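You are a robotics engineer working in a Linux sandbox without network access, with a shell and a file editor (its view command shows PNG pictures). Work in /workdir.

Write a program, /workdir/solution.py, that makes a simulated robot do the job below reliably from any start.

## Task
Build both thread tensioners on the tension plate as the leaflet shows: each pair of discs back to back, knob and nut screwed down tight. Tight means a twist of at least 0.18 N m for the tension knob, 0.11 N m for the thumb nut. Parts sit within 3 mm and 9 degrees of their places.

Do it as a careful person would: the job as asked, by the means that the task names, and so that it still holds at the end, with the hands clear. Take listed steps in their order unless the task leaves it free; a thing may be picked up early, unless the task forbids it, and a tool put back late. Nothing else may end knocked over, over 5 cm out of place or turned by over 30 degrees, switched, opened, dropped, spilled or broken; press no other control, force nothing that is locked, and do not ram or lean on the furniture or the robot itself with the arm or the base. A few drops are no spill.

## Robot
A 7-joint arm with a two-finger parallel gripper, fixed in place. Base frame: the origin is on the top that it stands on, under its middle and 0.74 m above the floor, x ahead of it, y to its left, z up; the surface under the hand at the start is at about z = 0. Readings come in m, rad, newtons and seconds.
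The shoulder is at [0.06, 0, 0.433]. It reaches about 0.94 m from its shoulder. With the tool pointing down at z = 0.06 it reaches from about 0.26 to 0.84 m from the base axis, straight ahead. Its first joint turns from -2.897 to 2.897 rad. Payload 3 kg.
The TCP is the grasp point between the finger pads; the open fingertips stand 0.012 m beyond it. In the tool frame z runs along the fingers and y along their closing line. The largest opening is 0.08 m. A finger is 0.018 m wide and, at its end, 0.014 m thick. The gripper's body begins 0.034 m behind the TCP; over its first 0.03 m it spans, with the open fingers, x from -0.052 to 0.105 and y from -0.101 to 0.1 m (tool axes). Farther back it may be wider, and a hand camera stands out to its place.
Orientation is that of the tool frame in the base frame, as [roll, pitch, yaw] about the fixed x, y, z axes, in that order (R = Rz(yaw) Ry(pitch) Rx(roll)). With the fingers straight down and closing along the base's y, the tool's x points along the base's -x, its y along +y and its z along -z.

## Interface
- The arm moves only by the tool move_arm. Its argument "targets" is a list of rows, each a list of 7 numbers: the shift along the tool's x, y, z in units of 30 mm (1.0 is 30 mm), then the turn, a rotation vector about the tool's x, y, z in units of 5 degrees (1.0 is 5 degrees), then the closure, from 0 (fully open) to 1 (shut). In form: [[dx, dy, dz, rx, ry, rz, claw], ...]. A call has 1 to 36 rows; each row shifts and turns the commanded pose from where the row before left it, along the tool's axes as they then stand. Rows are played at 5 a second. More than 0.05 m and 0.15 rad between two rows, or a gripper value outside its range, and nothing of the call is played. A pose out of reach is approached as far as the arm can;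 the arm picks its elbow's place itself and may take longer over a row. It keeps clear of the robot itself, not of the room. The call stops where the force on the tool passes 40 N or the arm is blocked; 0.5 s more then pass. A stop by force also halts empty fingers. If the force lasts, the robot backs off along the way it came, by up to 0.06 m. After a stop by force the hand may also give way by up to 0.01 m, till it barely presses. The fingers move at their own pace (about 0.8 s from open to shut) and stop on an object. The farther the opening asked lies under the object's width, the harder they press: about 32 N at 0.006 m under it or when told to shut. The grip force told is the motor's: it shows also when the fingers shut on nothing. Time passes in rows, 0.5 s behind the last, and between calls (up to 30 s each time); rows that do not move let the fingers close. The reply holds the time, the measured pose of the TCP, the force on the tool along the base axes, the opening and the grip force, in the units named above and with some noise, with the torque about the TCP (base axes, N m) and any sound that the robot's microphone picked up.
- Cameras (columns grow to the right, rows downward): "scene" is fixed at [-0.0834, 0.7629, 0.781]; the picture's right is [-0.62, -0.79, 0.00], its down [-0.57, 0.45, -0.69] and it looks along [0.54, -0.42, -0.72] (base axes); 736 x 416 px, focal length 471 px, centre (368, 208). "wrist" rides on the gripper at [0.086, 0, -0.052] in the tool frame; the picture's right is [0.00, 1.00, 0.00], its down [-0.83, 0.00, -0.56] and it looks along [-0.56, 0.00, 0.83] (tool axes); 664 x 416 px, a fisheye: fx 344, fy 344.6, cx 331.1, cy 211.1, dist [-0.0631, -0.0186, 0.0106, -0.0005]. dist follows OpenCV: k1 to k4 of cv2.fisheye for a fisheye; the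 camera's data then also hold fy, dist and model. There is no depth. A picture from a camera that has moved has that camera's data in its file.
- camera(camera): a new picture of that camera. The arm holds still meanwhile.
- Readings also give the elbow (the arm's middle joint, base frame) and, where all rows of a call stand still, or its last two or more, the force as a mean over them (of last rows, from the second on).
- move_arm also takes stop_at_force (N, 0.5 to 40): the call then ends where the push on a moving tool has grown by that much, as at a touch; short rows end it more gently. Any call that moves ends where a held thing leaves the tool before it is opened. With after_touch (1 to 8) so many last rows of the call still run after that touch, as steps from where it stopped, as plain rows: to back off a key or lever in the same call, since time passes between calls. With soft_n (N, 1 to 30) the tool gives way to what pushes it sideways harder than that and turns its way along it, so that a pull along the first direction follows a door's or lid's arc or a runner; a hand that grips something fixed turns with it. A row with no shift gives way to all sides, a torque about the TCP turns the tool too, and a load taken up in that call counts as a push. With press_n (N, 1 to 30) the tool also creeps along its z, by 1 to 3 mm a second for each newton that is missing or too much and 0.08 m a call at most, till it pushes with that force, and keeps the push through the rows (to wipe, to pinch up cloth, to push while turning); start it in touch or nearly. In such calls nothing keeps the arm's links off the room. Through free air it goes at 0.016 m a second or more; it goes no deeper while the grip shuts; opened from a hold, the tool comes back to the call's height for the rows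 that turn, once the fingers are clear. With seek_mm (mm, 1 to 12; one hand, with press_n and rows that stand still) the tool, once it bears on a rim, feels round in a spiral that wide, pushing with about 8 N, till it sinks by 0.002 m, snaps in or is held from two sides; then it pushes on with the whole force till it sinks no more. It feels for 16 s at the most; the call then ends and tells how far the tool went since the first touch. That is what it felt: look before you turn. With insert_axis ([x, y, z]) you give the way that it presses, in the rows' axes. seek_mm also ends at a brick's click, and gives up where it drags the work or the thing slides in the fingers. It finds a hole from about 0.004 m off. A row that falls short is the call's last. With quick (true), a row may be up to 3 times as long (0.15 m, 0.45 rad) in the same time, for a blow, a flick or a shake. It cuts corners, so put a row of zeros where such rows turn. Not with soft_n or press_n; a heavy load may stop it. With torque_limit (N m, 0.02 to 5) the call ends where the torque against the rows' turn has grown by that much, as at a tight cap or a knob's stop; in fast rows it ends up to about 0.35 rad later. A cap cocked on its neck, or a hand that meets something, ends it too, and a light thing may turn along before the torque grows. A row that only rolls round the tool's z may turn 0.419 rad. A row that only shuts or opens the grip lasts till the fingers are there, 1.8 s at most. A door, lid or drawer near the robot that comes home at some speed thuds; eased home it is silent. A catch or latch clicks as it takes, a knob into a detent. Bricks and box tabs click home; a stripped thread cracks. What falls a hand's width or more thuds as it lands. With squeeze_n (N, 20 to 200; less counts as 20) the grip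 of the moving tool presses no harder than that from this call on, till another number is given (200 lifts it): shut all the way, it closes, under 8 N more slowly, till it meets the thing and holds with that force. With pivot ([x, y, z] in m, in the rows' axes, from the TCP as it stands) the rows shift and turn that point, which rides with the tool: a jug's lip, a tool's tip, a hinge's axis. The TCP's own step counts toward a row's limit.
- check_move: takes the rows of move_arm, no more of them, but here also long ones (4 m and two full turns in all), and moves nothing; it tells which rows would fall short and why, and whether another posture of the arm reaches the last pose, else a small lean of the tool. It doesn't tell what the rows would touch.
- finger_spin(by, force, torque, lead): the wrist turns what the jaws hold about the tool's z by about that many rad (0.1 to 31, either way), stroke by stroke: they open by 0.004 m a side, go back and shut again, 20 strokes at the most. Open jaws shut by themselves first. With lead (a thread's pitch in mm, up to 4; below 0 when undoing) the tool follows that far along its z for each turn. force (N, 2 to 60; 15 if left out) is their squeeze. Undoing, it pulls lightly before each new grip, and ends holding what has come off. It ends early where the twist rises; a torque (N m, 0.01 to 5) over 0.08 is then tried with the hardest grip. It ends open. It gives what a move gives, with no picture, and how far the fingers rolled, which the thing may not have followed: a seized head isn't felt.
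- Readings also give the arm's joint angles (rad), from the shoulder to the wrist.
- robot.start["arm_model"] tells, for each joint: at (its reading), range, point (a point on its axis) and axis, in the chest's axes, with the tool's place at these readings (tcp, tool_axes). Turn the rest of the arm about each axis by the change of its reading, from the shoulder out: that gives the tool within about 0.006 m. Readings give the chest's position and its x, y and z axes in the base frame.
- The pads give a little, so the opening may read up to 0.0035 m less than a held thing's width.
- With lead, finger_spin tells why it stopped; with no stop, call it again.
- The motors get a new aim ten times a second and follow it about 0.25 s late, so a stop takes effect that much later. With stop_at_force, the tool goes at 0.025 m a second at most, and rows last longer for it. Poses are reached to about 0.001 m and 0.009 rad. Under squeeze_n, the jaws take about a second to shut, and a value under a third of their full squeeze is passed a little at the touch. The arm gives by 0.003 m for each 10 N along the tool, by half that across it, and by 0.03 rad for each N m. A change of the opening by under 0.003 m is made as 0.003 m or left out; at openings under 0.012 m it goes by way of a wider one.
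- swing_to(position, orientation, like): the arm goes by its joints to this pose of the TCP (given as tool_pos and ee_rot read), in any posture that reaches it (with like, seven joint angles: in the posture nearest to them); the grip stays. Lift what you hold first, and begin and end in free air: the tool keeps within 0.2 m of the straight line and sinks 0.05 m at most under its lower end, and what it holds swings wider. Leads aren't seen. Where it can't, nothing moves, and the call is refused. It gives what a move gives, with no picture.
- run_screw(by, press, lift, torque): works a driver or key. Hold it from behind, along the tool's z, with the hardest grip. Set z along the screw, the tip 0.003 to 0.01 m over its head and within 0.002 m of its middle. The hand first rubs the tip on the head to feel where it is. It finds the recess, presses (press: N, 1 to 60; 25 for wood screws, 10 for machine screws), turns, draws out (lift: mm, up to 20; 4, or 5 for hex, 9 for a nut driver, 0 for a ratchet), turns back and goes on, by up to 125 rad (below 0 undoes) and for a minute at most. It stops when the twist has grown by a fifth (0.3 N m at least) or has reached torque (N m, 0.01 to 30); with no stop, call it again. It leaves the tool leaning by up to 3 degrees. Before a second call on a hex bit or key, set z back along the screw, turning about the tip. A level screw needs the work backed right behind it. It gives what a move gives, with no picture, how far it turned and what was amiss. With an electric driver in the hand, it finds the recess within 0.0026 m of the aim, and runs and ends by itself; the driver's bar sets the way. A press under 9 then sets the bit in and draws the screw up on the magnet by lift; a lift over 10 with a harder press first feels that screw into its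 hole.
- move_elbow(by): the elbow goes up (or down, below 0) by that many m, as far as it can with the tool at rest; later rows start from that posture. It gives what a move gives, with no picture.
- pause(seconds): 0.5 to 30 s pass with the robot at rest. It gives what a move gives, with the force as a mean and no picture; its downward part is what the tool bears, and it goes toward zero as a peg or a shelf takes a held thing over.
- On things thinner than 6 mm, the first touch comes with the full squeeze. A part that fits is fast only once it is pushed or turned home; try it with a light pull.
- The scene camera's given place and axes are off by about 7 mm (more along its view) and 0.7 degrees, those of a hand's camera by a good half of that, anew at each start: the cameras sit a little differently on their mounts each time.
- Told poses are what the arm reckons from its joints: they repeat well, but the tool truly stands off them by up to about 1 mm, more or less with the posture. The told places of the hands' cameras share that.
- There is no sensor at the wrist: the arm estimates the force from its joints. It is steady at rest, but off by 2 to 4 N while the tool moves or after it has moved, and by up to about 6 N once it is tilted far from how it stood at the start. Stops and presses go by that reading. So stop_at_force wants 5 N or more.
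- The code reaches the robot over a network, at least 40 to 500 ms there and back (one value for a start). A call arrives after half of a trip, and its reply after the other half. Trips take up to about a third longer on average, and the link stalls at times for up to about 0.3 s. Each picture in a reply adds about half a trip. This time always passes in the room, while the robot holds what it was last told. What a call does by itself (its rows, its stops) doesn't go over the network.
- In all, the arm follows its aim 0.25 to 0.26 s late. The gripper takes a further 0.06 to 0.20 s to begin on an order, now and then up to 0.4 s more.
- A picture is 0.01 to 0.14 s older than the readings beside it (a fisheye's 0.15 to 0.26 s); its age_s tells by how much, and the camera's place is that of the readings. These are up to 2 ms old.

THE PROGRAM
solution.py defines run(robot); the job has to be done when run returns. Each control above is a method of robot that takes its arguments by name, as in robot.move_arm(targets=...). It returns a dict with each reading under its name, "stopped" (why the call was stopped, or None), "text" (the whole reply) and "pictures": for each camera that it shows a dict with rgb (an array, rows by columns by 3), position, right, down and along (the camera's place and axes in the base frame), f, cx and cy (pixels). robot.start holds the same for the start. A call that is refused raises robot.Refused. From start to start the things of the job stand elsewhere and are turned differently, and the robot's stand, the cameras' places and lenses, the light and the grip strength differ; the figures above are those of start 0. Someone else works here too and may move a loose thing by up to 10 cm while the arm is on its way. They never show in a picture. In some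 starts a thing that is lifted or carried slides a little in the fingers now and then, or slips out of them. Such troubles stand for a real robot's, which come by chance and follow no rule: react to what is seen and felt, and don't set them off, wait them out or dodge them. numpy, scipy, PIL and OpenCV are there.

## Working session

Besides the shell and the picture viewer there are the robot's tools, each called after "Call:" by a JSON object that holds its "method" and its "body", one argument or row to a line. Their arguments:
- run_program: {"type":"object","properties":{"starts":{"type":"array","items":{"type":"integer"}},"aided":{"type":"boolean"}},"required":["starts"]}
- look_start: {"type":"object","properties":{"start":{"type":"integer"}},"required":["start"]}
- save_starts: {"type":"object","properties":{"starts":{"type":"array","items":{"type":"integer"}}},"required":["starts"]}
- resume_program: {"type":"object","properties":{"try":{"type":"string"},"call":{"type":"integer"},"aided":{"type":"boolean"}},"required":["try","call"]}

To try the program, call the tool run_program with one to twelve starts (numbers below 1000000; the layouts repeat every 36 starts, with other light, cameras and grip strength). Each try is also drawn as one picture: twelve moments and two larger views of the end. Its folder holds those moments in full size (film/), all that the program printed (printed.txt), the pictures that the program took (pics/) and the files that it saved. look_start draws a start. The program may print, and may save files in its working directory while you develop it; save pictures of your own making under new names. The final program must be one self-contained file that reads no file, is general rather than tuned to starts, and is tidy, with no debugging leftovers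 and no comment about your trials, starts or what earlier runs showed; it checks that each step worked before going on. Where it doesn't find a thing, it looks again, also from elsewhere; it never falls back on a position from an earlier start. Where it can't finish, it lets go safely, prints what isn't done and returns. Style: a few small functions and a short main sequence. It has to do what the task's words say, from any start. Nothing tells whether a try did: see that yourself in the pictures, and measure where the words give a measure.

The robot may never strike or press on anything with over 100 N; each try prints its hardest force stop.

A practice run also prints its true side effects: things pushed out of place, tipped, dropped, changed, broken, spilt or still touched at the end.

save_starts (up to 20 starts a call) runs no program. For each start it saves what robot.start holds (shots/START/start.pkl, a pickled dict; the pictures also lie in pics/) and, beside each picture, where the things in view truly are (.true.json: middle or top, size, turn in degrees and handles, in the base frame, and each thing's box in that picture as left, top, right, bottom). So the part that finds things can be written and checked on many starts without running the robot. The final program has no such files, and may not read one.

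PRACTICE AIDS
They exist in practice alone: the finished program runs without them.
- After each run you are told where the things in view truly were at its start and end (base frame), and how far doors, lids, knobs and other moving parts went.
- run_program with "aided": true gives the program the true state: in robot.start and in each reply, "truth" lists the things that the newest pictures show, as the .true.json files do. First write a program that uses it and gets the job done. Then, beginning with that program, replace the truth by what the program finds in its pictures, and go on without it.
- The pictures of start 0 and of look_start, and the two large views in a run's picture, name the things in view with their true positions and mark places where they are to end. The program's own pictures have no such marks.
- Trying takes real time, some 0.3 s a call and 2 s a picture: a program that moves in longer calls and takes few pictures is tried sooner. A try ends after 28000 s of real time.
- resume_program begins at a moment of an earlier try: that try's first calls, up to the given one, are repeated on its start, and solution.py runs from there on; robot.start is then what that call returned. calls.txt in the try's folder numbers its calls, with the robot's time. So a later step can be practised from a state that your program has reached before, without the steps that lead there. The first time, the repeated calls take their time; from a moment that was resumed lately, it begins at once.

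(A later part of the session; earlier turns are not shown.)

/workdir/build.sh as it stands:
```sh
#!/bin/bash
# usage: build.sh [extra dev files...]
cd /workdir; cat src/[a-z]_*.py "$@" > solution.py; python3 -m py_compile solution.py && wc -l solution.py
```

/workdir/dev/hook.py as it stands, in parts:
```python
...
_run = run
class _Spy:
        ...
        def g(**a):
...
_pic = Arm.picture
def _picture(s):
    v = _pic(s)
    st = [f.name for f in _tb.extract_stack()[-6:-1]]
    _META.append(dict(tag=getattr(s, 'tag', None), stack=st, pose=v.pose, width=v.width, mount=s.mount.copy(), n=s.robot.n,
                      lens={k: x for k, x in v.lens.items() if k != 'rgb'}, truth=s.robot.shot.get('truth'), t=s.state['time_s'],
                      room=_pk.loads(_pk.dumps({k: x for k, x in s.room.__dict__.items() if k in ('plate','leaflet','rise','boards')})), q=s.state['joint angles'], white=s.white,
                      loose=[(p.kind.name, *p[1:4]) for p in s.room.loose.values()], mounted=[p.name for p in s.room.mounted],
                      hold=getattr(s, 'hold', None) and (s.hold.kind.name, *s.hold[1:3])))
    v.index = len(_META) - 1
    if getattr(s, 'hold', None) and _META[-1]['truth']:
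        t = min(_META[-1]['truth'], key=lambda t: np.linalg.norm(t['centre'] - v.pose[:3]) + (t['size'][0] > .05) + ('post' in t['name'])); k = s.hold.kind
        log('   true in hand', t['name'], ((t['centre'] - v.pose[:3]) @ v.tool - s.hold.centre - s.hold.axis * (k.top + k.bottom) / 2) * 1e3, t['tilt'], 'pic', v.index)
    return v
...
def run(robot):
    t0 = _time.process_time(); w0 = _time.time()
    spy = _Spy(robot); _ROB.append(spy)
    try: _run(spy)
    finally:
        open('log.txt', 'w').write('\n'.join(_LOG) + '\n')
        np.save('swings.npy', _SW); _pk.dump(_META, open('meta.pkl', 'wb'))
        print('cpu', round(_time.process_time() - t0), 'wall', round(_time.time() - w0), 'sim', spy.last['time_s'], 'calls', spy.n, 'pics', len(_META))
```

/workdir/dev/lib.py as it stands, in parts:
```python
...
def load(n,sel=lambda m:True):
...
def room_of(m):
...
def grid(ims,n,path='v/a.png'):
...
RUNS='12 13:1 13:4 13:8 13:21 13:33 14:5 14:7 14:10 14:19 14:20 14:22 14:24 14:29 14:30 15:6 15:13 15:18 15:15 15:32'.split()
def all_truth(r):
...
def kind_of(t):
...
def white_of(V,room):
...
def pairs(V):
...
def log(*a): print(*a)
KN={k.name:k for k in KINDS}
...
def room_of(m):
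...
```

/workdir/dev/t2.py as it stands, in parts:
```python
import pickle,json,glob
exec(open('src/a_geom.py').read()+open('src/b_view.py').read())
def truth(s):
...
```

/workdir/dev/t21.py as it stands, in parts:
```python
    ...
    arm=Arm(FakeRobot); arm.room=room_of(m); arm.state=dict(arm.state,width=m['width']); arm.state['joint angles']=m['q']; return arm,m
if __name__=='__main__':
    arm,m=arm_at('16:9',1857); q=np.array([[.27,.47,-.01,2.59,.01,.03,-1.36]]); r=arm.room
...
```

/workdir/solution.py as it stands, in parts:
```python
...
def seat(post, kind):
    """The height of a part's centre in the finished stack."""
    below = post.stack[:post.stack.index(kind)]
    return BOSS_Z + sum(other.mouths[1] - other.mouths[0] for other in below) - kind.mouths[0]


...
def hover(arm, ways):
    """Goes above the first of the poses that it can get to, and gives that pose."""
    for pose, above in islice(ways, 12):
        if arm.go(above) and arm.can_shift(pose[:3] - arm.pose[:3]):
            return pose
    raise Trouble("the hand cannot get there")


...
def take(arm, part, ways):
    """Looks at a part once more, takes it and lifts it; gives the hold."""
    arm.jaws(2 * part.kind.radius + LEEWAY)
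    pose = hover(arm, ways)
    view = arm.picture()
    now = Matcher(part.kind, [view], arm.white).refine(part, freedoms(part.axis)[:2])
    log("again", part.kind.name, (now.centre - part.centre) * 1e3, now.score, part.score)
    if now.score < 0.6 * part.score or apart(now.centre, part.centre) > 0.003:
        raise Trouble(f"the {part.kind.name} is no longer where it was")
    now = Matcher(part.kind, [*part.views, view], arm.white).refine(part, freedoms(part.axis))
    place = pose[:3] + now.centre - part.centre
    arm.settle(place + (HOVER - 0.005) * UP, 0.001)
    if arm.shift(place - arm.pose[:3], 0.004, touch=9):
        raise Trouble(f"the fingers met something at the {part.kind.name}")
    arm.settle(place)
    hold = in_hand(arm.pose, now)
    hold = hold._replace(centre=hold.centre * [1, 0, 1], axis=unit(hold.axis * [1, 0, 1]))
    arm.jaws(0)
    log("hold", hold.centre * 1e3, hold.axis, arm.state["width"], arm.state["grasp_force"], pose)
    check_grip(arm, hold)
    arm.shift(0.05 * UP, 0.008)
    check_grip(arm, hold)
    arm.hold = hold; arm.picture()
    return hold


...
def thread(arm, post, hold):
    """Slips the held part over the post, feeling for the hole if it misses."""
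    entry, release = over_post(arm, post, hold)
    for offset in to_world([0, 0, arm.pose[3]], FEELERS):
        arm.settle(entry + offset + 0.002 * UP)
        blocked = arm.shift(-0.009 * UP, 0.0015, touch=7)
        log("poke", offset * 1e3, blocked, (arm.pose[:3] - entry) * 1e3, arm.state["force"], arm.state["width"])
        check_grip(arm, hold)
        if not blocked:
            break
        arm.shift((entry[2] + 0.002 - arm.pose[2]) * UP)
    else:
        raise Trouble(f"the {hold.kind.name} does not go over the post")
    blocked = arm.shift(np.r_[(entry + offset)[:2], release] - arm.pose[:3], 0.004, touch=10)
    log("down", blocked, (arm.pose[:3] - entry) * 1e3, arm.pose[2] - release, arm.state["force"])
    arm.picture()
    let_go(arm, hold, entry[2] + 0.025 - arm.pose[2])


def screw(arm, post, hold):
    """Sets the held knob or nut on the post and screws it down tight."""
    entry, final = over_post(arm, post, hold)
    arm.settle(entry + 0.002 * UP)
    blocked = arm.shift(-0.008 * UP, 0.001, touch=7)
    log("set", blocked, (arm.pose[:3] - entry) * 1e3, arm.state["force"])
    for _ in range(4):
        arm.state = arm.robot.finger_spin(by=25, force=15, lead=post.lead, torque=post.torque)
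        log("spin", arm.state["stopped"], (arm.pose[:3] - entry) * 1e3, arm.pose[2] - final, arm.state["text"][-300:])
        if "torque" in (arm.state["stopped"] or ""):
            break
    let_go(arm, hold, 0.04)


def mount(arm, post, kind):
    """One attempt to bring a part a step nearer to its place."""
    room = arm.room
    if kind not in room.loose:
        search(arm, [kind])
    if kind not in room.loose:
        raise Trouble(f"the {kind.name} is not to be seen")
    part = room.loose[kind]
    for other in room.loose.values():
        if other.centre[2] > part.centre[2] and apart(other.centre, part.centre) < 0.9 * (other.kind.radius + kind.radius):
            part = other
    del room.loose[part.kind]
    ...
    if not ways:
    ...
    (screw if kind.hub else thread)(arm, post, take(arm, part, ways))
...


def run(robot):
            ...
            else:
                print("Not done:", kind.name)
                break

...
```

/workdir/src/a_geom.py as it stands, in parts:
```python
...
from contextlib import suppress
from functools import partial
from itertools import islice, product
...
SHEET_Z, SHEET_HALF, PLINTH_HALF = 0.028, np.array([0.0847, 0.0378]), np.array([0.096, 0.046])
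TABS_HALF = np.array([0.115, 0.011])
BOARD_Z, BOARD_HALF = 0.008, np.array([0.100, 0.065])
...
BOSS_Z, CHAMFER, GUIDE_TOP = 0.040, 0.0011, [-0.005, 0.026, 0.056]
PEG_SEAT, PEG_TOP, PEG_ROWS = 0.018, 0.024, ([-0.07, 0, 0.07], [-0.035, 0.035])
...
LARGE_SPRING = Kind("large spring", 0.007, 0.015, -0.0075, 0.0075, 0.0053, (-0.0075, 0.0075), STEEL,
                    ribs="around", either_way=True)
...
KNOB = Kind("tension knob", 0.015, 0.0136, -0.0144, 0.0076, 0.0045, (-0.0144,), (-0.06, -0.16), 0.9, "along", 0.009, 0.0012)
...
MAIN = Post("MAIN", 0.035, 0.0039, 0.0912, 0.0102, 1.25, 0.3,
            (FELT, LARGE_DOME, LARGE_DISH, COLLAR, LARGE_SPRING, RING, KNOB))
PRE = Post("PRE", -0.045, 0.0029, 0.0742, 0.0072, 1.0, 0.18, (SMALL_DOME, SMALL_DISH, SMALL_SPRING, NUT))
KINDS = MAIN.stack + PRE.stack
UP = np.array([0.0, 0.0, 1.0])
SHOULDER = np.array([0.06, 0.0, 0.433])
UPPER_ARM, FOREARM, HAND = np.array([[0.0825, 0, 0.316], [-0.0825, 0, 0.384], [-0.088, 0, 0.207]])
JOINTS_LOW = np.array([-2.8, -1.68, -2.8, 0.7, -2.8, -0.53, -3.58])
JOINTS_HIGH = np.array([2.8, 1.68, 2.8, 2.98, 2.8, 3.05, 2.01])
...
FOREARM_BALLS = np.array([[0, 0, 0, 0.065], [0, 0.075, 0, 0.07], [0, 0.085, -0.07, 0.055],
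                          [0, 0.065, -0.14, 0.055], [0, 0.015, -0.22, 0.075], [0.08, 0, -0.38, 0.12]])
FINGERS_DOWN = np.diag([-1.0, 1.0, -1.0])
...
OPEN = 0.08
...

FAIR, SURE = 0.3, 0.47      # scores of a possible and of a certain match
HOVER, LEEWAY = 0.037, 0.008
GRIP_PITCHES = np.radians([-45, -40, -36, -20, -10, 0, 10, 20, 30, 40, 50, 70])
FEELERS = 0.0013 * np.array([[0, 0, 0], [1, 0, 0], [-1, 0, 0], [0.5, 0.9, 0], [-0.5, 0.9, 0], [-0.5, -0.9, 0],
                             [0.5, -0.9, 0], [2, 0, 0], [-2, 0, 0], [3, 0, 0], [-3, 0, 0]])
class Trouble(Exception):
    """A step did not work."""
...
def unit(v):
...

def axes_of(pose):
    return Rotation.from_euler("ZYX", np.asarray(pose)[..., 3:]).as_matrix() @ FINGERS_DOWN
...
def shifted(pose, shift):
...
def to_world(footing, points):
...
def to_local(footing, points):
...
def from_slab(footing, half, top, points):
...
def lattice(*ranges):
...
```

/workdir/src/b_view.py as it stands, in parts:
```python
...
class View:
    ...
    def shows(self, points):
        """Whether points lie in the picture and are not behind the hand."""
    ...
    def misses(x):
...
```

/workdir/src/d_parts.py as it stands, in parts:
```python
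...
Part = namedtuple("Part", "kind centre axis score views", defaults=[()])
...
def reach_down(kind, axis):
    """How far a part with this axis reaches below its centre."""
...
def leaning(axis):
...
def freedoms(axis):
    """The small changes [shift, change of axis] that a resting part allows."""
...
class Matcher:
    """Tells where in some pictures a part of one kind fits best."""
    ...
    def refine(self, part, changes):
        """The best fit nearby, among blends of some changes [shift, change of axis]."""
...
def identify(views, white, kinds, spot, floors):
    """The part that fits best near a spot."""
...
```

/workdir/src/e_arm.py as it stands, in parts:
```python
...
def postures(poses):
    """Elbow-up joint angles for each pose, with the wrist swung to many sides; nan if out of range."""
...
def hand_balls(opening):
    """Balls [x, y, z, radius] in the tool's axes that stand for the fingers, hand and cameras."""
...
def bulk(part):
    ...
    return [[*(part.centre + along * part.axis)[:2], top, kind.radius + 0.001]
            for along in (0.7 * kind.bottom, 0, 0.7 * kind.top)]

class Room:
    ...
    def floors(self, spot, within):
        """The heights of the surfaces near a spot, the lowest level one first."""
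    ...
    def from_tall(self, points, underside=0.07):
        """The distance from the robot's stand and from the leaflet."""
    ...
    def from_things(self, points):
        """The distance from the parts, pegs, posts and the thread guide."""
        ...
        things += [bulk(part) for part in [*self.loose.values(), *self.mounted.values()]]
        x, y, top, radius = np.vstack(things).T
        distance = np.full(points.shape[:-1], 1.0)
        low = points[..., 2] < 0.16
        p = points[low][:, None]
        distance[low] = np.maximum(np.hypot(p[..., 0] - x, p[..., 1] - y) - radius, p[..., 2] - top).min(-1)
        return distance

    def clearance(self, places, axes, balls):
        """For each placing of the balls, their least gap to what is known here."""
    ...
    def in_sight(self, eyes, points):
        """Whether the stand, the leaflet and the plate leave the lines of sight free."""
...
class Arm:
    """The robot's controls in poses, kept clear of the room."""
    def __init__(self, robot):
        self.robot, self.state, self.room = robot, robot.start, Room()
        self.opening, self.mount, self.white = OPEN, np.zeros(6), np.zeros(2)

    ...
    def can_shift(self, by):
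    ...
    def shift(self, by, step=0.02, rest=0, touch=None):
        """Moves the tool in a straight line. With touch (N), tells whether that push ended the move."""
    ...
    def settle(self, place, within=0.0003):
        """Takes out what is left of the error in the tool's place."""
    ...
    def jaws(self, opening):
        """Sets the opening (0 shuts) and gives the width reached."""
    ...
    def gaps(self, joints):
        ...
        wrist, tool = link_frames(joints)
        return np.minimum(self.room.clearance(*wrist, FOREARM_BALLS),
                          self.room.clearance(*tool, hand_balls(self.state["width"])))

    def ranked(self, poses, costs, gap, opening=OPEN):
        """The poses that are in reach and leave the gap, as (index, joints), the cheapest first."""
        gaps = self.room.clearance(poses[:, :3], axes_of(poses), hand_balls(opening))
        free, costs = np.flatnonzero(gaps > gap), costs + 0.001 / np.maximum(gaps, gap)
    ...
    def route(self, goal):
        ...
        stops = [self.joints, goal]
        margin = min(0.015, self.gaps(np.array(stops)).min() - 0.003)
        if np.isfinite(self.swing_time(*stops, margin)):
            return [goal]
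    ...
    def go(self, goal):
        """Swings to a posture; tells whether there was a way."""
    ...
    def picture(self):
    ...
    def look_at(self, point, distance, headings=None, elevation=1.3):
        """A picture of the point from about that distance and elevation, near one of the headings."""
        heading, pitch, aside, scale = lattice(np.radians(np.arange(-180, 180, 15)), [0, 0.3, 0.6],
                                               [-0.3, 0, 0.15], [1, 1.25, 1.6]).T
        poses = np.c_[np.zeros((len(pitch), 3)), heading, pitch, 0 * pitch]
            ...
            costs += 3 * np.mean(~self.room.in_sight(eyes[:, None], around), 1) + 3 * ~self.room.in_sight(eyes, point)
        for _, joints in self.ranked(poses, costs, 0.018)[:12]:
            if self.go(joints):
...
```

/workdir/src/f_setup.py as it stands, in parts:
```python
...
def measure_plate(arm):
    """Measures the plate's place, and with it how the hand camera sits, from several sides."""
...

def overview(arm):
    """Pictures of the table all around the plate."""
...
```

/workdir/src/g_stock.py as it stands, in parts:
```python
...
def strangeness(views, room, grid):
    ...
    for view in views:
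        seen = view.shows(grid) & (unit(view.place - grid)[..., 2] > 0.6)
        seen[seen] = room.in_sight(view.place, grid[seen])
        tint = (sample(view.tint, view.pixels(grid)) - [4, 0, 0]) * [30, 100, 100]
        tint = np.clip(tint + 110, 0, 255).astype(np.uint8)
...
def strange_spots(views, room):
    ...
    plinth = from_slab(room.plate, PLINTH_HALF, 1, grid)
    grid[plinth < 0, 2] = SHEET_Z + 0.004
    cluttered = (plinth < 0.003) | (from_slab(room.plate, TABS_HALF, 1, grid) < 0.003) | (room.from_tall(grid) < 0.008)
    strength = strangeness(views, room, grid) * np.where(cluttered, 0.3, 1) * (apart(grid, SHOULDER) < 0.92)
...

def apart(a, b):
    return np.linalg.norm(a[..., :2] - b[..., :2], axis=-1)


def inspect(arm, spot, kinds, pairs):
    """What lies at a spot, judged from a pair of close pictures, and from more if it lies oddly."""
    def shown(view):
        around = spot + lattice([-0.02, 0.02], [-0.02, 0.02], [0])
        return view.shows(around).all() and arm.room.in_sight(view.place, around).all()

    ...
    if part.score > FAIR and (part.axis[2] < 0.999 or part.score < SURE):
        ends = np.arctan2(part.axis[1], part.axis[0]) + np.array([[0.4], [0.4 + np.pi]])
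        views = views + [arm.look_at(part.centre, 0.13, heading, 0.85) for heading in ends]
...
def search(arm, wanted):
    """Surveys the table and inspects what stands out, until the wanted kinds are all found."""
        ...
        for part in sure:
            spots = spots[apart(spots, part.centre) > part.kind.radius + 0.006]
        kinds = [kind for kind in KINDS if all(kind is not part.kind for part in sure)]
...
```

View /workdir/v/a.png

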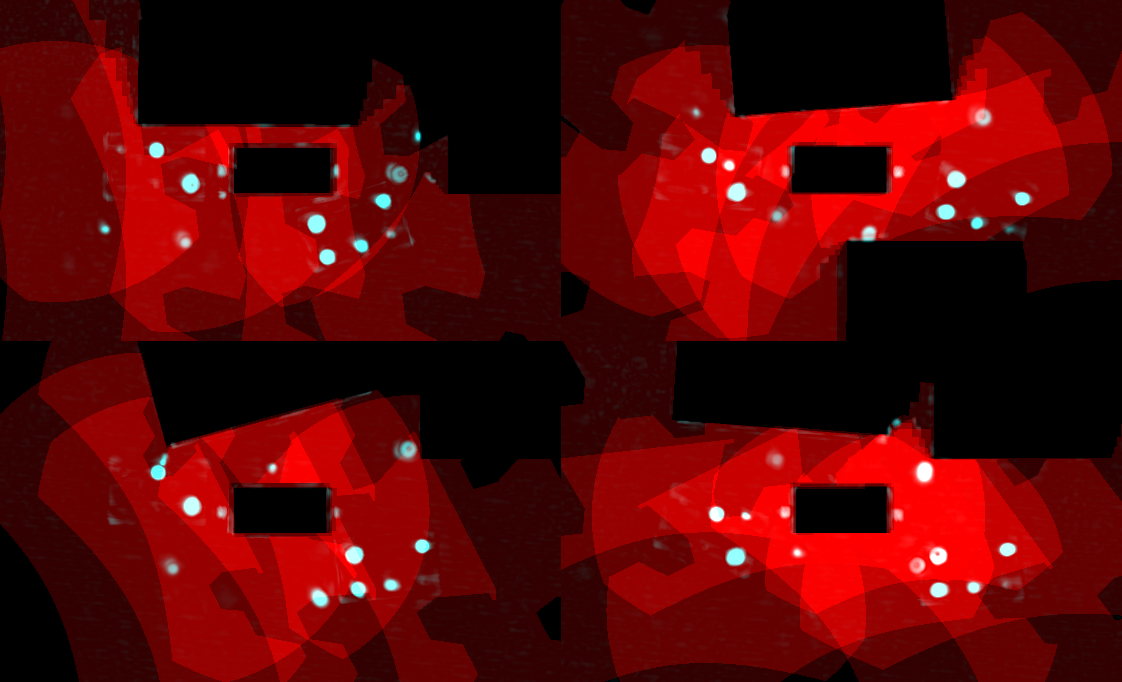

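```bash
cd /workdir && python3 - <<'E'
def sub(f,a,b,n=1):
    s=open(f).read(); assert a in s,(f,a); open(f,'w').write(s.replace(a,b))
s=open('src/f_setup.py').read()
s=s[:s.index('def overview')]+'''def well_seen(view, room, points):
    seen = view.shows(points) & (unit(view.place - points)[..., 2] > 0.6)
    seen[seen] = room.in_sight(view.place, points[seen])
    return seen


def overview(arm):
    """Pictures that together show the table around the plate about twice over."""
    room, views = arm.room, []
    points = to_world(room.plate, lattice(np.arange(-0.45, 0.46, 0.03), np.arange(-0.27, 0.22, 0.03), [0.03]))
    points = points[(apart(points, SHOULDER) < 0.9) & (room.from_tall(points, 0) > 0.015)]
    near = np.exp(-(apart(points[:, None], points) / 0.12) ** 2)
    need = np.ones(len(points))
    for _ in range(15):
        gain = need * (near @ need) / (1 + apart(points, arm.pose))
        if gain.max() < 0.4:
            break
        need *= 1 - 0.7 * near[gain.argmax()] ** 4
        with suppress(Trouble):
            views.append(arm.look_at(points[gain.argmax()], 0.28 if gain.max() > 3 else 0.2))
            need[np.all([well_seen(views[-1], room, points + aside)
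                         for aside in lattice([-0.01, 0.01], [-0.01, 0.01], [0])], 0)] *= 0.15
    return views


'''
open('src/f_setup.py','w').write(s)
sub('src/g_stock.py','''        seen = view.shows(grid) & (unit(view.place - grid)[..., 2] > 0.6)
        seen[seen] = room.in_sight(view.place, grid[seen])
''','''        seen = well_seen(view, room, grid)
''')
sub('src/g_stock.py','''def apart(a, b):
    return np.linalg.norm(a[..., :2] - b[..., :2], axis=-1)


''','')
sub('src/a_geom.py','def axes_of','''def apart(a, b):
    return np.linalg.norm(a[..., :2] - b[..., :2], axis=-1)


def heading_of(v):
    return np.arctan2(v[1], v[0])


def axes_of''')
sub('src/a_geom.py','[0.115, 0.011]','[0.12, 0.011]')
sub('src/a_geom.py','FAIR, SURE = 0.3, 0.47 ','FAIR, SURE = 0.35, 0.47')
sub('src/a_geom.py','[-45, -40, -36, -20, -10, 0, 10, 20, 30, 40, 50, 70]','[-105, -90, -75, -60, -45, -40, -36, -20, -10, 0, 10, 20, 30, 37, 44, 50, 70, 90, 105, 120]')
sub('src/g_stock.py','''    grid[plinth < 0, 2] = SHEET_Z + 0.004
''','''    for board in room.boards:
        grid[from_slab(board, BOARD_HALF, 1, grid) < 0, 2] = PEG_SEAT
    grid[plinth < 0, 2] = SHEET_Z + 0.004
''')
sub('src/g_stock.py','part.kind.radius + 0.006]','part.kind.radius + 0.009]')
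sub('src/g_stock.py','np.arctan2(part.axis[1], part.axis[0])','heading_of(part.axis)')
sub('src/e_arm.py','''        heading, pitch, aside, scale = lattice''','''        if self.opening < OPEN:
            self.jaws(OPEN)
        heading, pitch, aside, scale = lattice''')
sub('src/e_arm.py','''        margin = min(0.015, self.gaps(np.array(stops)).min() - 0.003)
''','''        now, then = self.gaps(np.array(stops))
        margin = min(0.015, now - 0.003, max(then - 0.003, 0))
''')
sub('src/e_arm.py','''        return np.minimum(self.room.clearance(*wrist, FOREARM_BALLS),
                          self.room.clearance(*tool, hand_balls(self.state["width"])))''','''        balls = hand_balls(self.state["width"])
        if self.hold:
            balls = np.vstack([balls, [*self.hold.centre, max(self.hold.kind.radius, -self.hold.kind.bottom)]])
        return np.minimum(self.room.clearance(*wrist, FOREARM_BALLS), self.room.clearance(*tool, balls))''')
sub('src/e_arm.py','self.opening, self.mount, self.white = OPEN, np.zeros(6), np.zeros(2)','self.opening, self.hold = OPEN, None\n        self.mount, self.white = np.zeros(6), np.zeros(2)')
E
cat > src/h_hand.py <<'E'
# ---------------------------------------------------------------- planning the handling
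# A hold gives a part's centre and axis in the tool's axes, and the pose in which it was taken.
# A way is a pose, the shift that backs the tool out of it, and the posture at the end of that shift.

Hold = namedtuple("Hold", "kind centre axis pose")
Way = namedtuple("Way", "pose back joints")


def in_hand(pose, part):
    return Hold(part.kind, (part.centre - pose[:3]) @ axes_of(pose), part.axis @ axes_of(pose), pose)


def in_room(pose, hold):
    return Part(hold.kind, pose[:3] + axes_of(pose) @ hold.centre, axes_of(pose) @ hold.axis, 0)


def grip_width(hold):
    return hold.kind.band if abs(hold.axis[1]) > 0.7 else 2 * hold.kind.radius


def slanting(pose):
    return HOVER * unit(UP - axes_of(pose)[:, 2])


def ways(arm, poses, costs, width, back=slanting):
    """The ways to those poses that the hand can get to and open in, the best first."""
    balls = hand_balls(width + LEEWAY)
    for index, joints in arm.ranked(poses, costs, 0.0008, balls) if len(poses) else []:
        pose, out = poses[index], back(poses[index])
        above = postures(shifted(pose, out)[None])[0]
        change = np.nan_to_num(abs(above - joints).max(1), nan=np.inf)
        path = np.linspace(pose[:3], pose[:3] + out, 8)
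        gaps = arm.room.clearance(path, np.tile(axes_of(pose), (8, 1, 1)), balls)
        if change.min() < 0.4 and gaps.min() > 0.0008 and gaps[-1] > 0.004:
            yield Way(pose, out, above[change.argmin()])


def grasps(arm, part, endwise):
    """The ways to take a part across its band, or a lying one by its ends."""
    spin, pitch, aside, depth = lattice(HEADINGS, GRIP_PITCHES, [0, -0.003, 0.003, -0.006, 0.006],
                                        [0.006, 0.0075, 0.009, 0.0105]).T
    lean = heading_of(part.axis) if abs(part.axis[2]) < 0.999 else arm.room.plate[2]
    turns = Rotation.from_euler("ZY", [lean, 0 if endwise else np.arccos(part.axis[2])])
    turns = turns * Rotation.from_euler("ZY", np.c_[spin, pitch])
    axes = turns.as_matrix() @ FINGERS_DOWN
    fair = (abs(axes[:, 2, 1]) < 0.17) & (axes[:, 2, 2] < -0.55) & (abs(axes[:, :, 1] @ part.axis) >= 0.99 * endwise)
    places = part.centre - axes[:, :, 0] * aside[:, None] - axes[:, :, 2] * depth[:, None]
    poses = np.c_[places[fair], turns[fair].as_euler("ZYX")] if fair.any() else np.zeros((0, 6))
    costs = 1.5 * abs(poses[:, 4]) + 2 * abs(poses[:, 5]) + (2e4 * aside ** 2 + 7e4 * (depth - 0.006) ** 2)[fair]
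    back = (lambda _: HOVER * UP) if part.kind.pegged else slanting
    return ways(arm, poses, costs, part.kind.band if endwise else 2 * part.kind.radius, back)


def placings(hold, centres, headings, pitch):
    """Poses that put the held part's centre at each of the centres, with each of the headings."""
    poses = np.array([[*centre, heading, pitch, 0] for centre in centres for heading in headings]).reshape(-1, 6)
    poses[:, :3] -= axes_of(poses) @ hold.centre
    return poses


def upright_pitch(hold):
    return np.arctan2(hold.axis[0], -hold.axis[2])


def seat(post, kind):
    """The height of a part's centre in the finished stack."""
    below = post.stack[:post.stack.index(kind)]
    return BOSS_Z + sum(other.mouths[1] - other.mouths[0] for other in below) - kind.mouths[0]


def entry(room, post, pose, hold):
    """The tool's place at which the held part's hole meets the post's tip."""
    return room.tip(post) - axes_of(pose) @ (hold.centre + hold.kind.mouths[0] * hold.axis)


def mountings(post, arm, hold):
    """The ways to put the held part on its post. What is screwed has to be in line with the tool."""
    kind, room = hold.kind, arm.room
    if kind.hub and (hold.axis[2] > -0.998 or abs(hold.centre[0]) > 0.002):
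        return []
    heights = [seat(post, kind)] if kind.hub else np.arange(seat(post, kind) + 0.003, post.top - kind.mouths[0] - 0.01, 0.002)
    poses = placings(hold, lattice(*room.tip(post)[:2, None], heights), room.plate[2] + HEADINGS, upright_pitch(hold))
    return ways(arm, poses, 30 * poses[:, 2], grip_width(hold),
                lambda pose: (post.top + 0.036 - in_room(pose, hold).centre[2]) * UP)


def free_spots(room):
    """A few open spots on the table, in easy reach."""
    spots = to_world(room.plate, lattice(np.arange(-0.3, 0.31, 0.05), np.arange(-0.25, 0.11, 0.05), [0]))
    slabs = [from_slab(board, BOARD_HALF, 1, spots) + 0.02 for board in room.boards]
    space = np.minimum.reduce([*slabs, from_slab(room.plate, PLINTH_HALF, 1, spots),
                               room.from_things(spots), room.from_tall(spots, 0) - 0.08])
    return spots[np.argsort(abs(apart(spots, SHOULDER) - 0.45) - 4 * np.minimum(space, 0.1))[:3]]


def standings(arm, hold):
    """The ways to stand the held part upright on the table or, where the hand needs height, on the plate."""
    room = arm.room
    spots = np.vstack([free_spots(room), to_world(room.plate, [-0.005, -0.02, SHEET_Z])])
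    poses = placings(hold, spots + (0.0005 - hold.kind.bottom) * UP, room.plate[2] + HEADINGS, upright_pitch(hold))
    return ways(arm, poses, 30 * poses[:, 2], grip_width(hold))


def layings(arm, hold):
    """The ways to lay the held part down where the hand can take it again at a slant."""
    axis = in_room(hold.pose, hold).axis
    slants = np.array([[*spot[:2], 0.02, heading, 0.85, 0] for spot in free_spots(arm.room) for heading in HEADINGS])
    for index, _ in arm.ranked(slants, np.zeros(len(slants)), 0.002, hand_balls(OPEN))[:6]:
        centre = np.r_[slants[index, :2], reach_down(hold.kind, axis) + 0.0007]
        poses = placings(hold, [centre], [hold.pose[3] + slants[index, 3] - heading_of(axis)], hold.pose[4])
        yield from ways(arm, poses, np.zeros(1), grip_width(hold))


def plan(arm, part, post):
    """How to take a part so as to mount it, or else to put it where it is easier to take.

    Gives some ways to take it, the part with the axis that they count on, and the goal.
    """
    lying = abs(part.axis[2]) < 0.2
    ends = [part, part._replace(axis=-part.axis)] if lying and part.kind.either_way else [part]
    goals = [(partial(mountings, post), False)] * bool(post) + [(standings, False)] + [(layings, False), (layings, True)] * lying
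    for (goal, endwise), end in product(goals, ends):
        usable, found = {}, []
        for way in grasps(arm, end, endwise):
            hold = in_hand(way.pose, end)
            key = round(hold.axis[0], 2), round(hold.axis[2], 2), round(hold.centre[0], 3)
            if key not in usable:
                usable[key] = any(goal(arm, hold))
            found += [way] * usable[key]
            if len(found) == 12:
                break
        if found:
            return found, end, goal
    raise Trouble(f"there is no way to take the {part.kind.name}")


# ---------------------------------------------------------------- handling the parts

def hover(arm, choices):
    """Goes to the start of the first way that the arm can follow, and gives that way."""
    for way in islice(choices, 12):
        if arm.go(way.joints) and arm.can_shift(-way.back):
            return way
    raise Trouble("the hand cannot get there")


def check_grip(arm):
    if not -0.0037 < arm.state["width"] - grip_width(arm.hold) < 0.0015:
        raise Trouble(f"the {arm.hold.kind.name} is not between the fingers")


def look_again(arm, part):
    """The part as measured with one more picture, if it has not been moved."""
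    view = arm.picture()
    now = Matcher(part.kind, [view], arm.white).refine(part, freedoms(part.axis)[:2])
    log("again", part.kind.name, (now.centre - part.centre) * 1e3, now.score, part.score, view.index)
    if not well_seen(view, arm.room, part.centre[None])[0]:
        return part
    if now.score < 0.5 * part.score or apart(now.centre, part.centre) > 0.003:
        raise Trouble(f"the {part.kind.name} is no longer where it was")
    return Matcher(part.kind, [*part.views, view], arm.white).refine(part, freedoms(part.axis))


def take(arm, choices, part):
    """Takes a part and lifts it."""
    arm.jaws(grip_width(in_hand(choices[0].pose, part)) + LEEWAY)
    way = hover(arm, choices)
    now = look_again(arm, part)
    place = way.pose[:3] + now.centre - part.centre
    for stop in (place + 0.3 * way.back, place):
        if arm.shift(stop - arm.pose[:3], 0.004, touch=9):
            raise Trouble(f"the fingers met something at the {part.kind.name}")
    arm.settle(place)
    hold = in_hand(arm.pose, now)
    squared = [0, 1, 0] if abs(hold.axis[1]) > 0.7 else [1, 0, 1]
    arm.hold = hold._replace(centre=hold.centre * [1, 0, 1], axis=unit(hold.axis * squared))
    arm.jaws(0)
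    log("hold", hold.centre * 1e3, hold.axis, arm.state["width"], arm.state["grasp_force"], way.pose)
    check_grip(arm)
    arm.shift(way.back, 0.008)
    check_grip(arm)
    arm.picture()


def let_go(arm, back):
    arm.jaws(grip_width(arm.hold) + LEEWAY)
    arm.hold = None
    arm.shift(back, 0.015)


def put_aside(arm, way):
    """Puts the held part down and measures it there."""
    arm.shift(way.pose[:3] - arm.pose[:3], 0.003, touch=7)
    kind, spot = in_room(arm.pose, arm.hold)[:2]
    let_go(arm, way.back)
    part, views = inspect(arm, spot, [kind], [])
    log("STAGED", kind.name, spot, part.axis)
    if part.score > FAIR:
        arm.room.loose[kind] = part._replace(views=views)


def thread(arm, post, way):
    """Slips the held part over the post, feeling for the hole if it misses."""
    tip = entry(arm.room, post, arm.pose, arm.hold)
    for offset in to_world([0, 0, arm.pose[3]], FEELERS):
        arm.settle(tip + offset + 0.002 * UP)
        blocked = arm.shift(-0.009 * UP, 0.0015, touch=7)
        log("POKE" if blocked else "poke", offset * 1e3, blocked, (arm.pose[:3] - tip) * 1e3, arm.state["force"], arm.state["width"])
        check_grip(arm)
        if not blocked:
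            break
        arm.shift((tip[2] + 0.002 - arm.pose[2]) * UP)
    else:
        raise Trouble(f"the {arm.hold.kind.name} does not go over the post")
    blocked = arm.shift(np.r_[(tip + offset)[:2], way.pose[2]] - arm.pose[:3], 0.004, touch=10)
    log("DOWN" if blocked else "down", blocked, (arm.pose[:3] - tip) * 1e3, arm.pose[2] - way.pose[2], arm.state["force"])
    let_go(arm, way.back)


def screw(arm, post, way):
    """Sets the held knob or nut on the post and screws it down tight."""
    tip = entry(arm.room, post, arm.pose, arm.hold)
    arm.settle(tip + 0.002 * UP)
    blocked = arm.shift(-0.008 * UP, 0.001, touch=7)
    log("set", blocked, (arm.pose[:3] - tip) * 1e3, arm.state["force"])
    for _ in range(4):
        arm.state = arm.robot.finger_spin(by=25, force=15, lead=post.lead, torque=post.torque)
        log("spin", arm.state["stopped"], (arm.pose[:3] - tip) * 1e3, arm.pose[2] - way.pose[2], [(k, v) for k, v in arm.state.items() if 'roll' in k or 'turn' in k])
        if "torque" in (arm.state["stopped"] or ""):
            break
    let_go(arm, way.back)


def advance(arm, post, kind):
    """Brings a part one step nearer to its place."""
    room = arm.room
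    if kind not in room.loose:
        search(arm, [kind])
    if kind not in room.loose:
        raise Trouble(f"the {kind.name} is not to be seen")
    part = wanted = room.loose[kind]
    for other in room.loose.values():
        if leaning(other.axis) and apart(other.centre, wanted.centre) < other.kind.radius + kind.radius:
            part = other
    del room.loose[part.kind]
    choices, part, goal = plan(arm, part, post if part is wanted else None)
    take(arm, choices, part)
    way = hover(arm, goal(arm, arm.hold))
    arm.picture()
    check_grip(arm)
    if goal in (standings, layings):
        return put_aside(arm, way)
    (screw if kind.hub else thread)(arm, post, way)
    arm.picture()
    room.mounted[kind] = Part(kind, np.r_[room.tip(post)[:2], seat(post, kind)], UP, 1)


def run(robot):
    arm = Arm(robot)
    arm.shift(max(0.38 - arm.pose[2], 0) * UP)
    measure_plate(arm)
    search(arm, KINDS)
    for post in (MAIN, PRE):
        for kind in post.stack:
            for _ in range(5):
                try:
                    advance(arm, post, kind)
                except Trouble as trouble:
                    log("TROUBLE", trouble)
                    arm.hold = None
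                    arm.jaws(arm.state["width"] + LEEWAY)
                    arm.shift(0.04 * UP)
                    arm.picture()
                if kind in arm.room.mounted:
                    break
            else:
                print("Not done:", kind.name)
                break
E
python3 - <<'E'
def sub(f,a,b,n=1):
    s=open(f).read(); assert a in s,(f,a); open(f,'w').write(s.replace(a,b))
sub('src/e_arm.py','def ranked(self, poses, costs, gap, opening=OPEN):','def ranked(self, poses, costs, gap, balls):')
sub('src/e_arm.py','axes_of(poses), hand_balls(opening))','axes_of(poses), balls)')
sub('src/e_arm.py','self.ranked(poses, costs, 0.018)','self.ranked(poses, costs, 0.018, hand_balls(OPEN))')
sub('src/e_arm.py','lattice(np.radians(np.arange(-180, 180, 15)), [0, 0.3, 0.6],\n                                               [-0.3','lattice(HEADINGS, [0, 0.3, 0.6], [-0.3')
sub('src/e_arm.py','''        p = points[low][:, None]
        distance[low] = np.maximum(np.hypot(p[..., 0] - x, p[..., 1] - y) - radius, p[..., 2] - top).min(-1)
''','''        px, py, pz = points[low].T
        distance[low] = reduce(np.minimum, (np.maximum(np.sqrt((px - x) ** 2 + (py - y) ** 2) - radius, pz - top)
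                                            for x, y, top, radius in np.vstack(things)))
''')
sub('src/e_arm.py','        x, y, top, radius = np.vstack(things).T\n','')
sub('src/e_arm.py','for along in (0.7 * kind.bottom, 0, 0.7 * kind.top)]','for along in ((0.7 * kind.bottom, 0, 0.7 * kind.top) if part.axis[2] < 0.999 else (0,))]')
sub('src/a_geom.py','from functools import partial','from functools import partial, reduce')
sub('src/a_geom.py','GRIP_PITCHES =','HEADINGS = np.radians(np.arange(-180, 180, 15))\nGRIP_PITCHES =')
sub('dev/hook.py','    v = _pic(s)\n','    if len(_META) > 190 or s.state["time_s"] > 1500: raise SystemError("dev limit")\n    v = _pic(s)\n')
sub('dev/hook.py','    try: _run(spy)\n','    try: _run(spy)\n    except SystemError as e: print(e)\n')
E
cat > dev/t19.py <<'E'
from lib import *
from multiprocessing import Pool
np.set_printoptions(precision=1)
BB=pickle.load(open('/tmp/boards.pkl','rb'))
def one(r):
    cv2.setNumThreads(1); t0=time.time()
    V=load(r); arm=Arm(FakeRobot); arm.room=room=room_of(V[-1].m); white=white_of(V,room); room.boards=BB[r]
    t=[t for t in all_truth(r) if t['name']=='leaflet'][0]; y=np.radians(t['yaw']); room.leaflet=np.r_[to_world([*t['centre'][:2],y],[0,-.0965,0])[:2],y]
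    fn=f'/tmp/parts{r}.pkl'
    if not os.path.exists(fn):
        P=[]
        for t,vs in pairs(V):
            c=np.array(t['centre']); k=kind_of(t); s=c+.004
            p=identify(vs,white,KINDS,s,room.floors(s,.02)); P.append((k.name,*p[1:4]))
            if p.kind is not k: print(r,'WRONG',k.name,p.kind.name,p.score)
        pickle.dump(P,open(fn,'wb'))
    del V
    room.loose={KN[p[0]]:Part(KN[p[0]],*p[1:]) for p in pickle.load(open(fn,'rb'))}
    t1=time.time(); o=[]
    for post in (MAIN,PRE):
        for k in post.stack:
            if k not in room.loose: o.append(k.name+' nodata'); continue
            part=room.loose.pop(k)
            for _ in range(4):
                try: W,part,goal=plan(arm,part,post)
                except Trouble: o.append(k.name+' NONE'); break
                h=in_hand(W[0].pose,part); mode=getattr(goal,'__name__','')
                if mode or abs(W[0].pose[4])>.4 or abs(h.centre[0])>.001: o.append(f'{k.name} {mode} pitch {np.degrees(W[0].pose[4]):.0f} rel {np.degrees(upright_pitch(h)):.0f} {h.centre[::2]*1e3}')
                if not mode: break
                part=in_room(next(iter(goal(arm,h))).pose,h); part=part._replace(axis=unit(part.axis.round(4)))
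            room.mounted[k]=Part(k,np.r_[room.tip(post)[:2],seat(post,k)],UP,1)
    print(r,round(t1-t0),round(time.time()-t1),'; '.join(o),flush=True)
Pool(2).map(one,sys.argv[1:] or RUNS,1)
E
export OMP_NUM_THREADS=1 OPENBLAS_NUM_THREADS=1; timeout 570 python3 dev/t19.py
```

```text
multiprocessing.pool.RemoteTraceback: 
"""
Traceback (most recent call last):
  File "/workdir/dev/t19.py", line 25, in one
    try: W,part,goal=plan(arm,part,post)
                     ~~~~^^^^^^^^^^^^^^^
  File "/workdir/src/h_hand.py", line 121, in plan
    goals = [(partial(mountings, post), False)] * bool(post) + [(standings, False)] + [(layings, False), (layings, True)] * lying
                                                                                      ~~~~~~~~~~~~~~~~~~~~~~~~~~~~~~~~~~~~^~~~~~~
TypeError: can't multiply sequence by non-int of type 'numpy.bool'
"""

The above exception was the direct cause of the following exception:

Traceback (most recent call last):
  File "/workdir/dev/t19.py", line 33, in <module>
    Pool(2).map(one,sys.argv[1:] or RUNS,1)
    ~~~~~~~~~~~^^^^^^^^^^^^^^^^^^^^^^^^^^^^
TypeError: can't multiply sequence by non-int of type 'numpy.bool'
```

```bash
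cd /workdir && sed -i 's/    lying = abs(part.axis\[2\]) < 0.2/    lying = bool(abs(part.axis[2]) < 0.2)/' src/h_hand.py && export OMP_NUM_THREADS=1 OPENBLAS_NUM_THREADS=1; timeout 570 python3 dev/t19.py; ./build.sh dev/hook.py
```

```text
13:1 0 10 scale ring nodata; upper small disc  pitch 30 rel 30 [0. 6.]; thumb nut layings pitch 6 rel -90 [0. 6.]; thumb nut standings pitch 56 rel -40 [-3.   7.5]; thumb nut standings pitch -0 rel -0 [3. 6.]
12 1 11 tension knob standings pitch 52 rel -40 [-3.  6.]; thumb nut standings pitch 30 rel 30 [0. 6.]
13:8 1 8 large spring  pitch -21 rel 70 [3. 9.]; scale ring  pitch 3 rel 10 [-3.  10.5]
13:4 0 9 large spring  pitch -20 rel -20 [3. 9.]; tension knob standings pitch 44 rel 44 [0. 6.]
13:21 0 7 scale ring  pitch 44 rel 44 [-6.  10.5]
13:33 1 9 tension knob standings pitch 30 rel 30 [-0.  6.]
14:5 1 8 large spring  pitch -20 rel -20 [3. 9.]
14:7 0 11 thumb nut standings pitch -10 rel -10 [0. 6.]
14:10 0 10 small spring layings pitch -2 rel -90 [-0.  9.]; small spring  pitch -18 rel 70 [3. 9.]
14:19 0 8 
14:20 0 10 large spring  pitch 0 rel 0 [-6.   7.5]; thumb nut standings pitch -20 rel -20 [-0.  6.]
14:22 0 8 large spring  pitch 30 rel -60 [-3.  9.]
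14:29 0 8 
14:24 0 9 large spring  pitch 29 rel -60 [-6.   7.5]
14:30 0 8 scale ring  pitch 34 rel 50 [-3.  6.]
15:6 1 10 pressure collar  pitch 37 rel 37 [-0.  6.]; tension knob standings pitch -20 rel -20 [-3.  6.]
15:13 1 8 large spring NONE; scale ring  pitch -0 rel -0 [3. 9.]
15:18 0 9 pressure collar  pitch 37 rel 37 [-0.  6.]; tension knob NONE; upper small disc  pitch 30 rel 30 [-0.  6.]
15:15 0 11 thumb nut standings pitch 30 rel 30 [0.  7.5]
15:32 1 9 scale ring  pitch 37 rel 50 [-6.   7.5]
1341 solution.py
```

```bash
cd /workdir && cat > dev/t22.py <<'E'
from t21 import *
import lib
BB=pickle.load(open('/tmp/boards.pkl','rb'))
def why(arm,k,endwise=False):
    room=arm.room; part=room.loose.pop(k); op=2*k.radius+LEEWAY
    lib.ways=lambda *a:a[1:3]; P,c=grasps(arm,part,endwise); lib.ways=ways
    B=hand_balls(op); pts=P[:,None,:3]+B[:,:3]@axes_of(P).swapaxes(1,2)
    G=np.array([f(pts)-B[:,3] for f in (room.from_tall,room.from_floor,room.from_things)]); g=G.min(2)
    ik=~np.isnan(postures(P)[...,0]).all(1)
    print(k.name,part.centre,part.axis,'plate',to_local(room.plate,part.centre),'leaf',to_local(room.leaflet,part.centre),len(P),'ik',ik.sum(),'free',(g>.0008).sum(1),(g.min(0)>.0008).sum(),'both',(ik&(g.min(0)>.0008)).sum(),len(arm.ranked(P,c,.0008,B)),len(list(grasps(arm,part,endwise))))
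    for i in np.argsort(-(g.min(0)-~ik))[:5]:
        path=np.linspace(P[i,:3],P[i,:3]+slanting(P[i]),8)
        print('  ',np.degrees(P[i,3:]).round(),in_hand(P[i],part).centre,g[:,i],B[G[:,i].min(0).argmin()],room.clearance(path,np.tile(axes_of(P[i]),(8,1,1)),B))
if __name__=='__main__':
  for r,k in (('15:13',LARGE_SPRING),('15:18',KNOB)):
    V=load(r,lambda m:m['i']==12); arm=Arm(FakeRobot); arm.room=room=room_of(V[-1].m); room.boards=BB[r]
    t=[t for t in all_truth(r) if t['name']=='leaflet'][0]; y=np.radians(t['yaw']); room.leaflet=np.r_[to_world([*t['centre'][:2],y],[0,-.0965,0])[:2],y]
    room.loose={KN[p[0]]:Part(KN[p[0]],*p[1:]) for p in pickle.load(open(f'/tmp/parts{r}.pkl','rb')) if KINDS.index(KN[p[0]])>=KINDS.index(k)}
    why(arm,k)
E
python3 dev/t22.py
```

```text
large spring [0.6448 0.5828 0.007 ] [-0.4498  0.8931 -0.0057] plate [-0.3436 -0.1397  0.007 ] leaf [-0.3557 -0.3454  0.007 ] 280 ik 0 free [280  64 271] 64 both 0 0 0
   [117.   0.   0.] [ 0.006  -0.      0.0105] [0.252  0.0054 0.0275] [-0.0092  0.011   0.012   0.    ] [0.0054 0.0072 0.0105 0.0149 0.0198 0.0249 0.03   0.0345]
   [-63.  -0.   0.] [-0.006   0.      0.0105] [0.2798 0.0054 0.0275] [0.0092 0.011  0.012  0.    ] [0.0054 0.0072 0.0105 0.0149 0.0198 0.0249 0.03   0.0345]
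   [-63.  15.   0.] [-0.006   0.      0.0105] [0.2425 0.0048 0.0234] [-0.0092 -0.011   0.012   0.    ] [0.0048 0.0067 0.0092 0.0135 0.0183 0.0233 0.0284 0.0278]
   [117. -15.   0.] [ 0.006  -0.      0.0105] [0.2361 0.0048 0.0046] [ 0.095  0.    -0.063  0.027] [0.0046 0.0067 0.0092 0.0135 0.0183 0.0233 0.0284 0.0278]
   [-63.  30.   0.] [-0.006  -0.      0.0105] [0.2147 0.0041 0.0081] [-0.0092 -0.018   0.012   0.    ] [0.0041 0.0065 0.0081 0.012  0.0167 0.0217 0.0227 0.0246]
tension knob [0.1576 0.1698 0.0144] [0. 0. 1.] plate [ 0.0549 -0.1274  0.0144] leaf [ 0.0259 -0.2525  0.0144] 5760 ik 5495 free [ 391 3826 4948] 7 both 7 7 4
   [-15.  44.   0.] [-0.006   0.      0.0075] [0.0038 0.0023 0.0025] [-0.046  0.018 -0.05   0.008] [ 0.0023  0.0017  0.002   0.0012  0.0005 -0.0001  0.0039  0.0088]
   [-15.  44.   0.] [-0.006  0.     0.006] [0.0033 0.0034 0.0014] [ 0.    0.   -0.18  0.06] [0.0014 0.0022 0.0024 0.0016 0.0009 0.0002 0.0029 0.0078]
   [-15.  44.   0.] [-0.006  0.     0.009] [0.0044 0.0014 0.0032] [-0.046  0.018 -0.05   0.008] [0.0014 0.0015 0.0016 0.0009 0.0002 0.0001 0.005  0.0099]
   [-15.  37.   0.] [0.     0.     0.0105] [0.0033 0.0013 0.007 ] [-0.046  0.018 -0.05   0.008] [0.0013 0.0046 0.0053 0.0044 0.0037 0.0087 0.0127 0.0144]
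   [-15.  37.   0.] [0.    0.    0.009] [0.0021 0.0011 0.0075] [-0.046  0.018 -0.05   0.008] [0.0011 0.0038 0.0054 0.0049 0.0041 0.0075 0.0119 0.0135]
```

```bash
cd /workdir && cat > dev/t23.py <<'E'
from t22 import *
for r,k in (('15:13',LARGE_SPRING),('15:18',KNOB)):
    V=load(r,lambda m:m['i']==12); arm=Arm(FakeRobot); arm.room=room=room_of(V[-1].m); room.boards=BB[r]
    t=[t for t in all_truth(r) if t['name']=='leaflet'][0]; y=np.radians(t['yaw']); room.leaflet=np.r_[to_world([*t['centre'][:2],y],[0,-.0965,0])[:2],y]
    room.loose={KN[p[0]]:Part(KN[p[0]],*p[1:]) for p in pickle.load(open(f'/tmp/parts{r}.pkl','rb')) if KINDS.index(KN[p[0]])>=KINDS.index(k)}
    part=room.loose[k]; why(arm,k,k is not KNOB)
    print(free_spots(room))
    for w in list(grasps(arm,part,k is not KNOB))[:3]:
        h=in_hand(w.pose,part); print(w.pose,len(list(standings(arm,h))),len(list(layings(arm,h))))
E
python3 dev/t23.py | cut -c1-220
```

```text
large spring [0.6448 0.5828 0.007 ] [-0.4498  0.8931 -0.0057] plate [-0.3436 -0.1397  0.007 ] leaf [-0.3557 -0.3454  0.007 ] 480 ik 144 free [480   0 455] 0 both 0 0 0
   [-153.   30.    0.] [-0.006   0.      0.0105] [ 0.2584 -0.0039  0.0059] [-0.0092  0.018   0.012   0.    ] [-0.0039  0.0012  0.0063  0.0114  0.0125  0.0129  0.0154  0.0183]
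   [-153.   37.    0.] [-0.006   0.      0.0105] [ 0.2584 -0.0041  0.0091] [-0.0092  0.018   0.012   0.    ] [-0.0041  0.0009  0.0059  0.0109  0.0122  0.0135  0.0155  0.0195]
   [-153.   44.   -0.] [-0.006  -0.      0.0105] [ 0.2587 -0.0043  0.0045] [-0.0092  0.018   0.012   0.    ] [-0.0043  0.0006  0.0055  0.0104  0.0121  0.0143  0.0155  0.0204]
   [-153.   50.    0.] [-0.006   0.      0.0105] [ 0.2591 -0.0044  0.0047] [-0.0092  0.018   0.012   0.    ] [-0.0044  0.0004  0.0052  0.0062  0.0091  0.0139  0.0163  0.0202]
   [-153.   30.    0.] [-0.006 -0.     0.009] [ 0.2584 -0.0052  0.0053] [-0.0092  0.018   0.012   0.    ] [-0.0052 -0.0001  0.005   0.0101  0.0124  0.0127  0.0141  0.0178]
[[0.2892 0.3812 0.    ]
 [0.3599 0.3814 0.    ]
 [0.3244 0.4166 0.    ]]
tension knob [0.1576 0.1698 0.0144] [0. 0. 1.] plate [ 0.0549 -0.1274  0.0144] leaf [ 0.0259 -0.2525  0.0144] 5760 ik 5495 free [ 391 3826 4948] 7 both 7 7 4
   [-15.  44.   0.] [-0.006   0.      0.0075] [0.0038 0.0023 0.0025] [-0.046  0.018 -0.05   0.008] [ 0.0023  0.0017  0.002   0.0012  0.0005 -0.0001  0.0039  0.0088]
   [-15.  44.   0.] [-0.006  0.     0.006] [0.0033 0.0034 0.0014] [ 0.    0.   -0.18  0.06] [0.0014 0.0022 0.0024 0.0016 0.0009 0.0002 0.0029 0.0078]
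   [-15.  44.   0.] [-0.006  0.     0.009] [0.0044 0.0014 0.0032] [-0.046  0.018 -0.05   0.008] [0.0014 0.0015 0.0016 0.0009 0.0002 0.0001 0.005  0.0099]
   [-15.  37.   0.] [0.     0.     0.0105] [0.0033 0.0013 0.007 ] [-0.046  0.018 -0.05   0.008] [0.0013 0.0046 0.0053 0.0044 0.0037 0.0087 0.0127 0.0144]
   [-15.  37.   0.] [0.    0.    0.009] [0.0021 0.0011 0.0075] [-0.046  0.018 -0.05   0.008] [0.0011 0.0038 0.0054 0.0049 0.0041 0.0075 0.0119 0.0135]
[[0.0844 0.4245 0.    ]
 [0.0344 0.4243 0.    ]
 [0.0343 0.4743 0.    ]]
[ 0.162   0.1686  0.0204 -0.2596  0.6458  0.    ] 69 6
[ 0.1629  0.1684  0.0216 -0.2596  0.6458  0.    ] 69 6
[ 0.1637  0.1681  0.0228 -0.2596  0.6458  0.    ] 69 6
```

```bash
cd /workdir && python3 - <<'E'
def sub(f,a,b,n=1):
    s=open(f).read(); assert a in s,(f,a); open(f,'w').write(s.replace(a,b))
f='src/h_hand.py'
sub(f,'''def grasps(arm, part, endwise):
    """The ways to take a part across its band, or a lying one by its ends."""''','''def grasps(arm, part, endwise, skew):
    """The ways to take a part across its band, or a lying one by its ends. The jaws square a skew."""''')
sub(f,"[lean, 0 if endwise","[lean + skew, 0 if endwise")
sub(f,"(abs(axes[:, :, 1] @ part.axis) >= 0.99 * endwise)","(abs(np.sin(spin)) >= 0.99 * endwise)")
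sub(f,'''    costs = 1.5 * abs(poses[:, 4]) + 2 * abs(poses[:, 5]) + (2e4 * aside ** 2 + 7e4 * (depth - 0.006) ** 2)[fair]
''','''    costs = 2e4 * aside ** 2 + 7e4 * (depth - 0.006) ** 2 + 3 * ((abs(pitch) > 0.9) & (abs(pitch) < 1.25))
    costs = costs[fair] + abs(poses[:, 4:]) @ [1.5, 2]
''')
sub(f,'''    goals = [(partial(mountings, post), False)] * bool(post) + [(standings, False)] + [(layings, False), (layings, True)] * lying
    for (goal, endwise), end in product(goals, ends):''','''    goals = [(partial(mountings, post), False, 0)] * bool(post) + [(standings, False, 0)] * lying
    for skew in (0, 0.09, -0.09, 0.3, -0.3, 0.45, -0.45):
        goals += [(layings, False, skew), (layings, True, skew)] if lying else [(standings, False, skew)]
    for (goal, endwise, skew), end in product(goals, ends):''')
sub(f,"grasps(arm, end, endwise)","grasps(arm, end, endwise, skew)")
sub('src/a_geom.py','-2.8, 0.7, -2.8','-2.8, 0.65, -2.8')
E
export OMP_NUM_THREADS=1 OPENBLAS_NUM_THREADS=1; timeout 570 python3 dev/t19.py 15:13 15:18 14:10 13:8 14:22 14:24; ./build.sh dev/hook.py
```

```text
15:13 1 9 large spring NONE; scale ring  pitch -0 rel -0 [3. 9.]
15:18 1 11 pressure collar  pitch 37 rel 37 [-0.  6.]; tension knob NONE; upper small disc  pitch 30 rel 30 [-0.  6.]
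13:8 1 8 large spring  pitch -21 rel 70 [3. 9.]; scale ring  pitch 3 rel 10 [-3.  10.5]
14:10 1 11 small spring layings pitch -2 rel -90 [-0.  9.]; small spring  pitch 43 rel -45 [-6.   7.5]
14:22 1 9 large spring  pitch 30 rel -60 [-3.  9.]
14:24 1 9 large spring  pitch 29 rel -60 [-6.   7.5]
1344 solution.py
```

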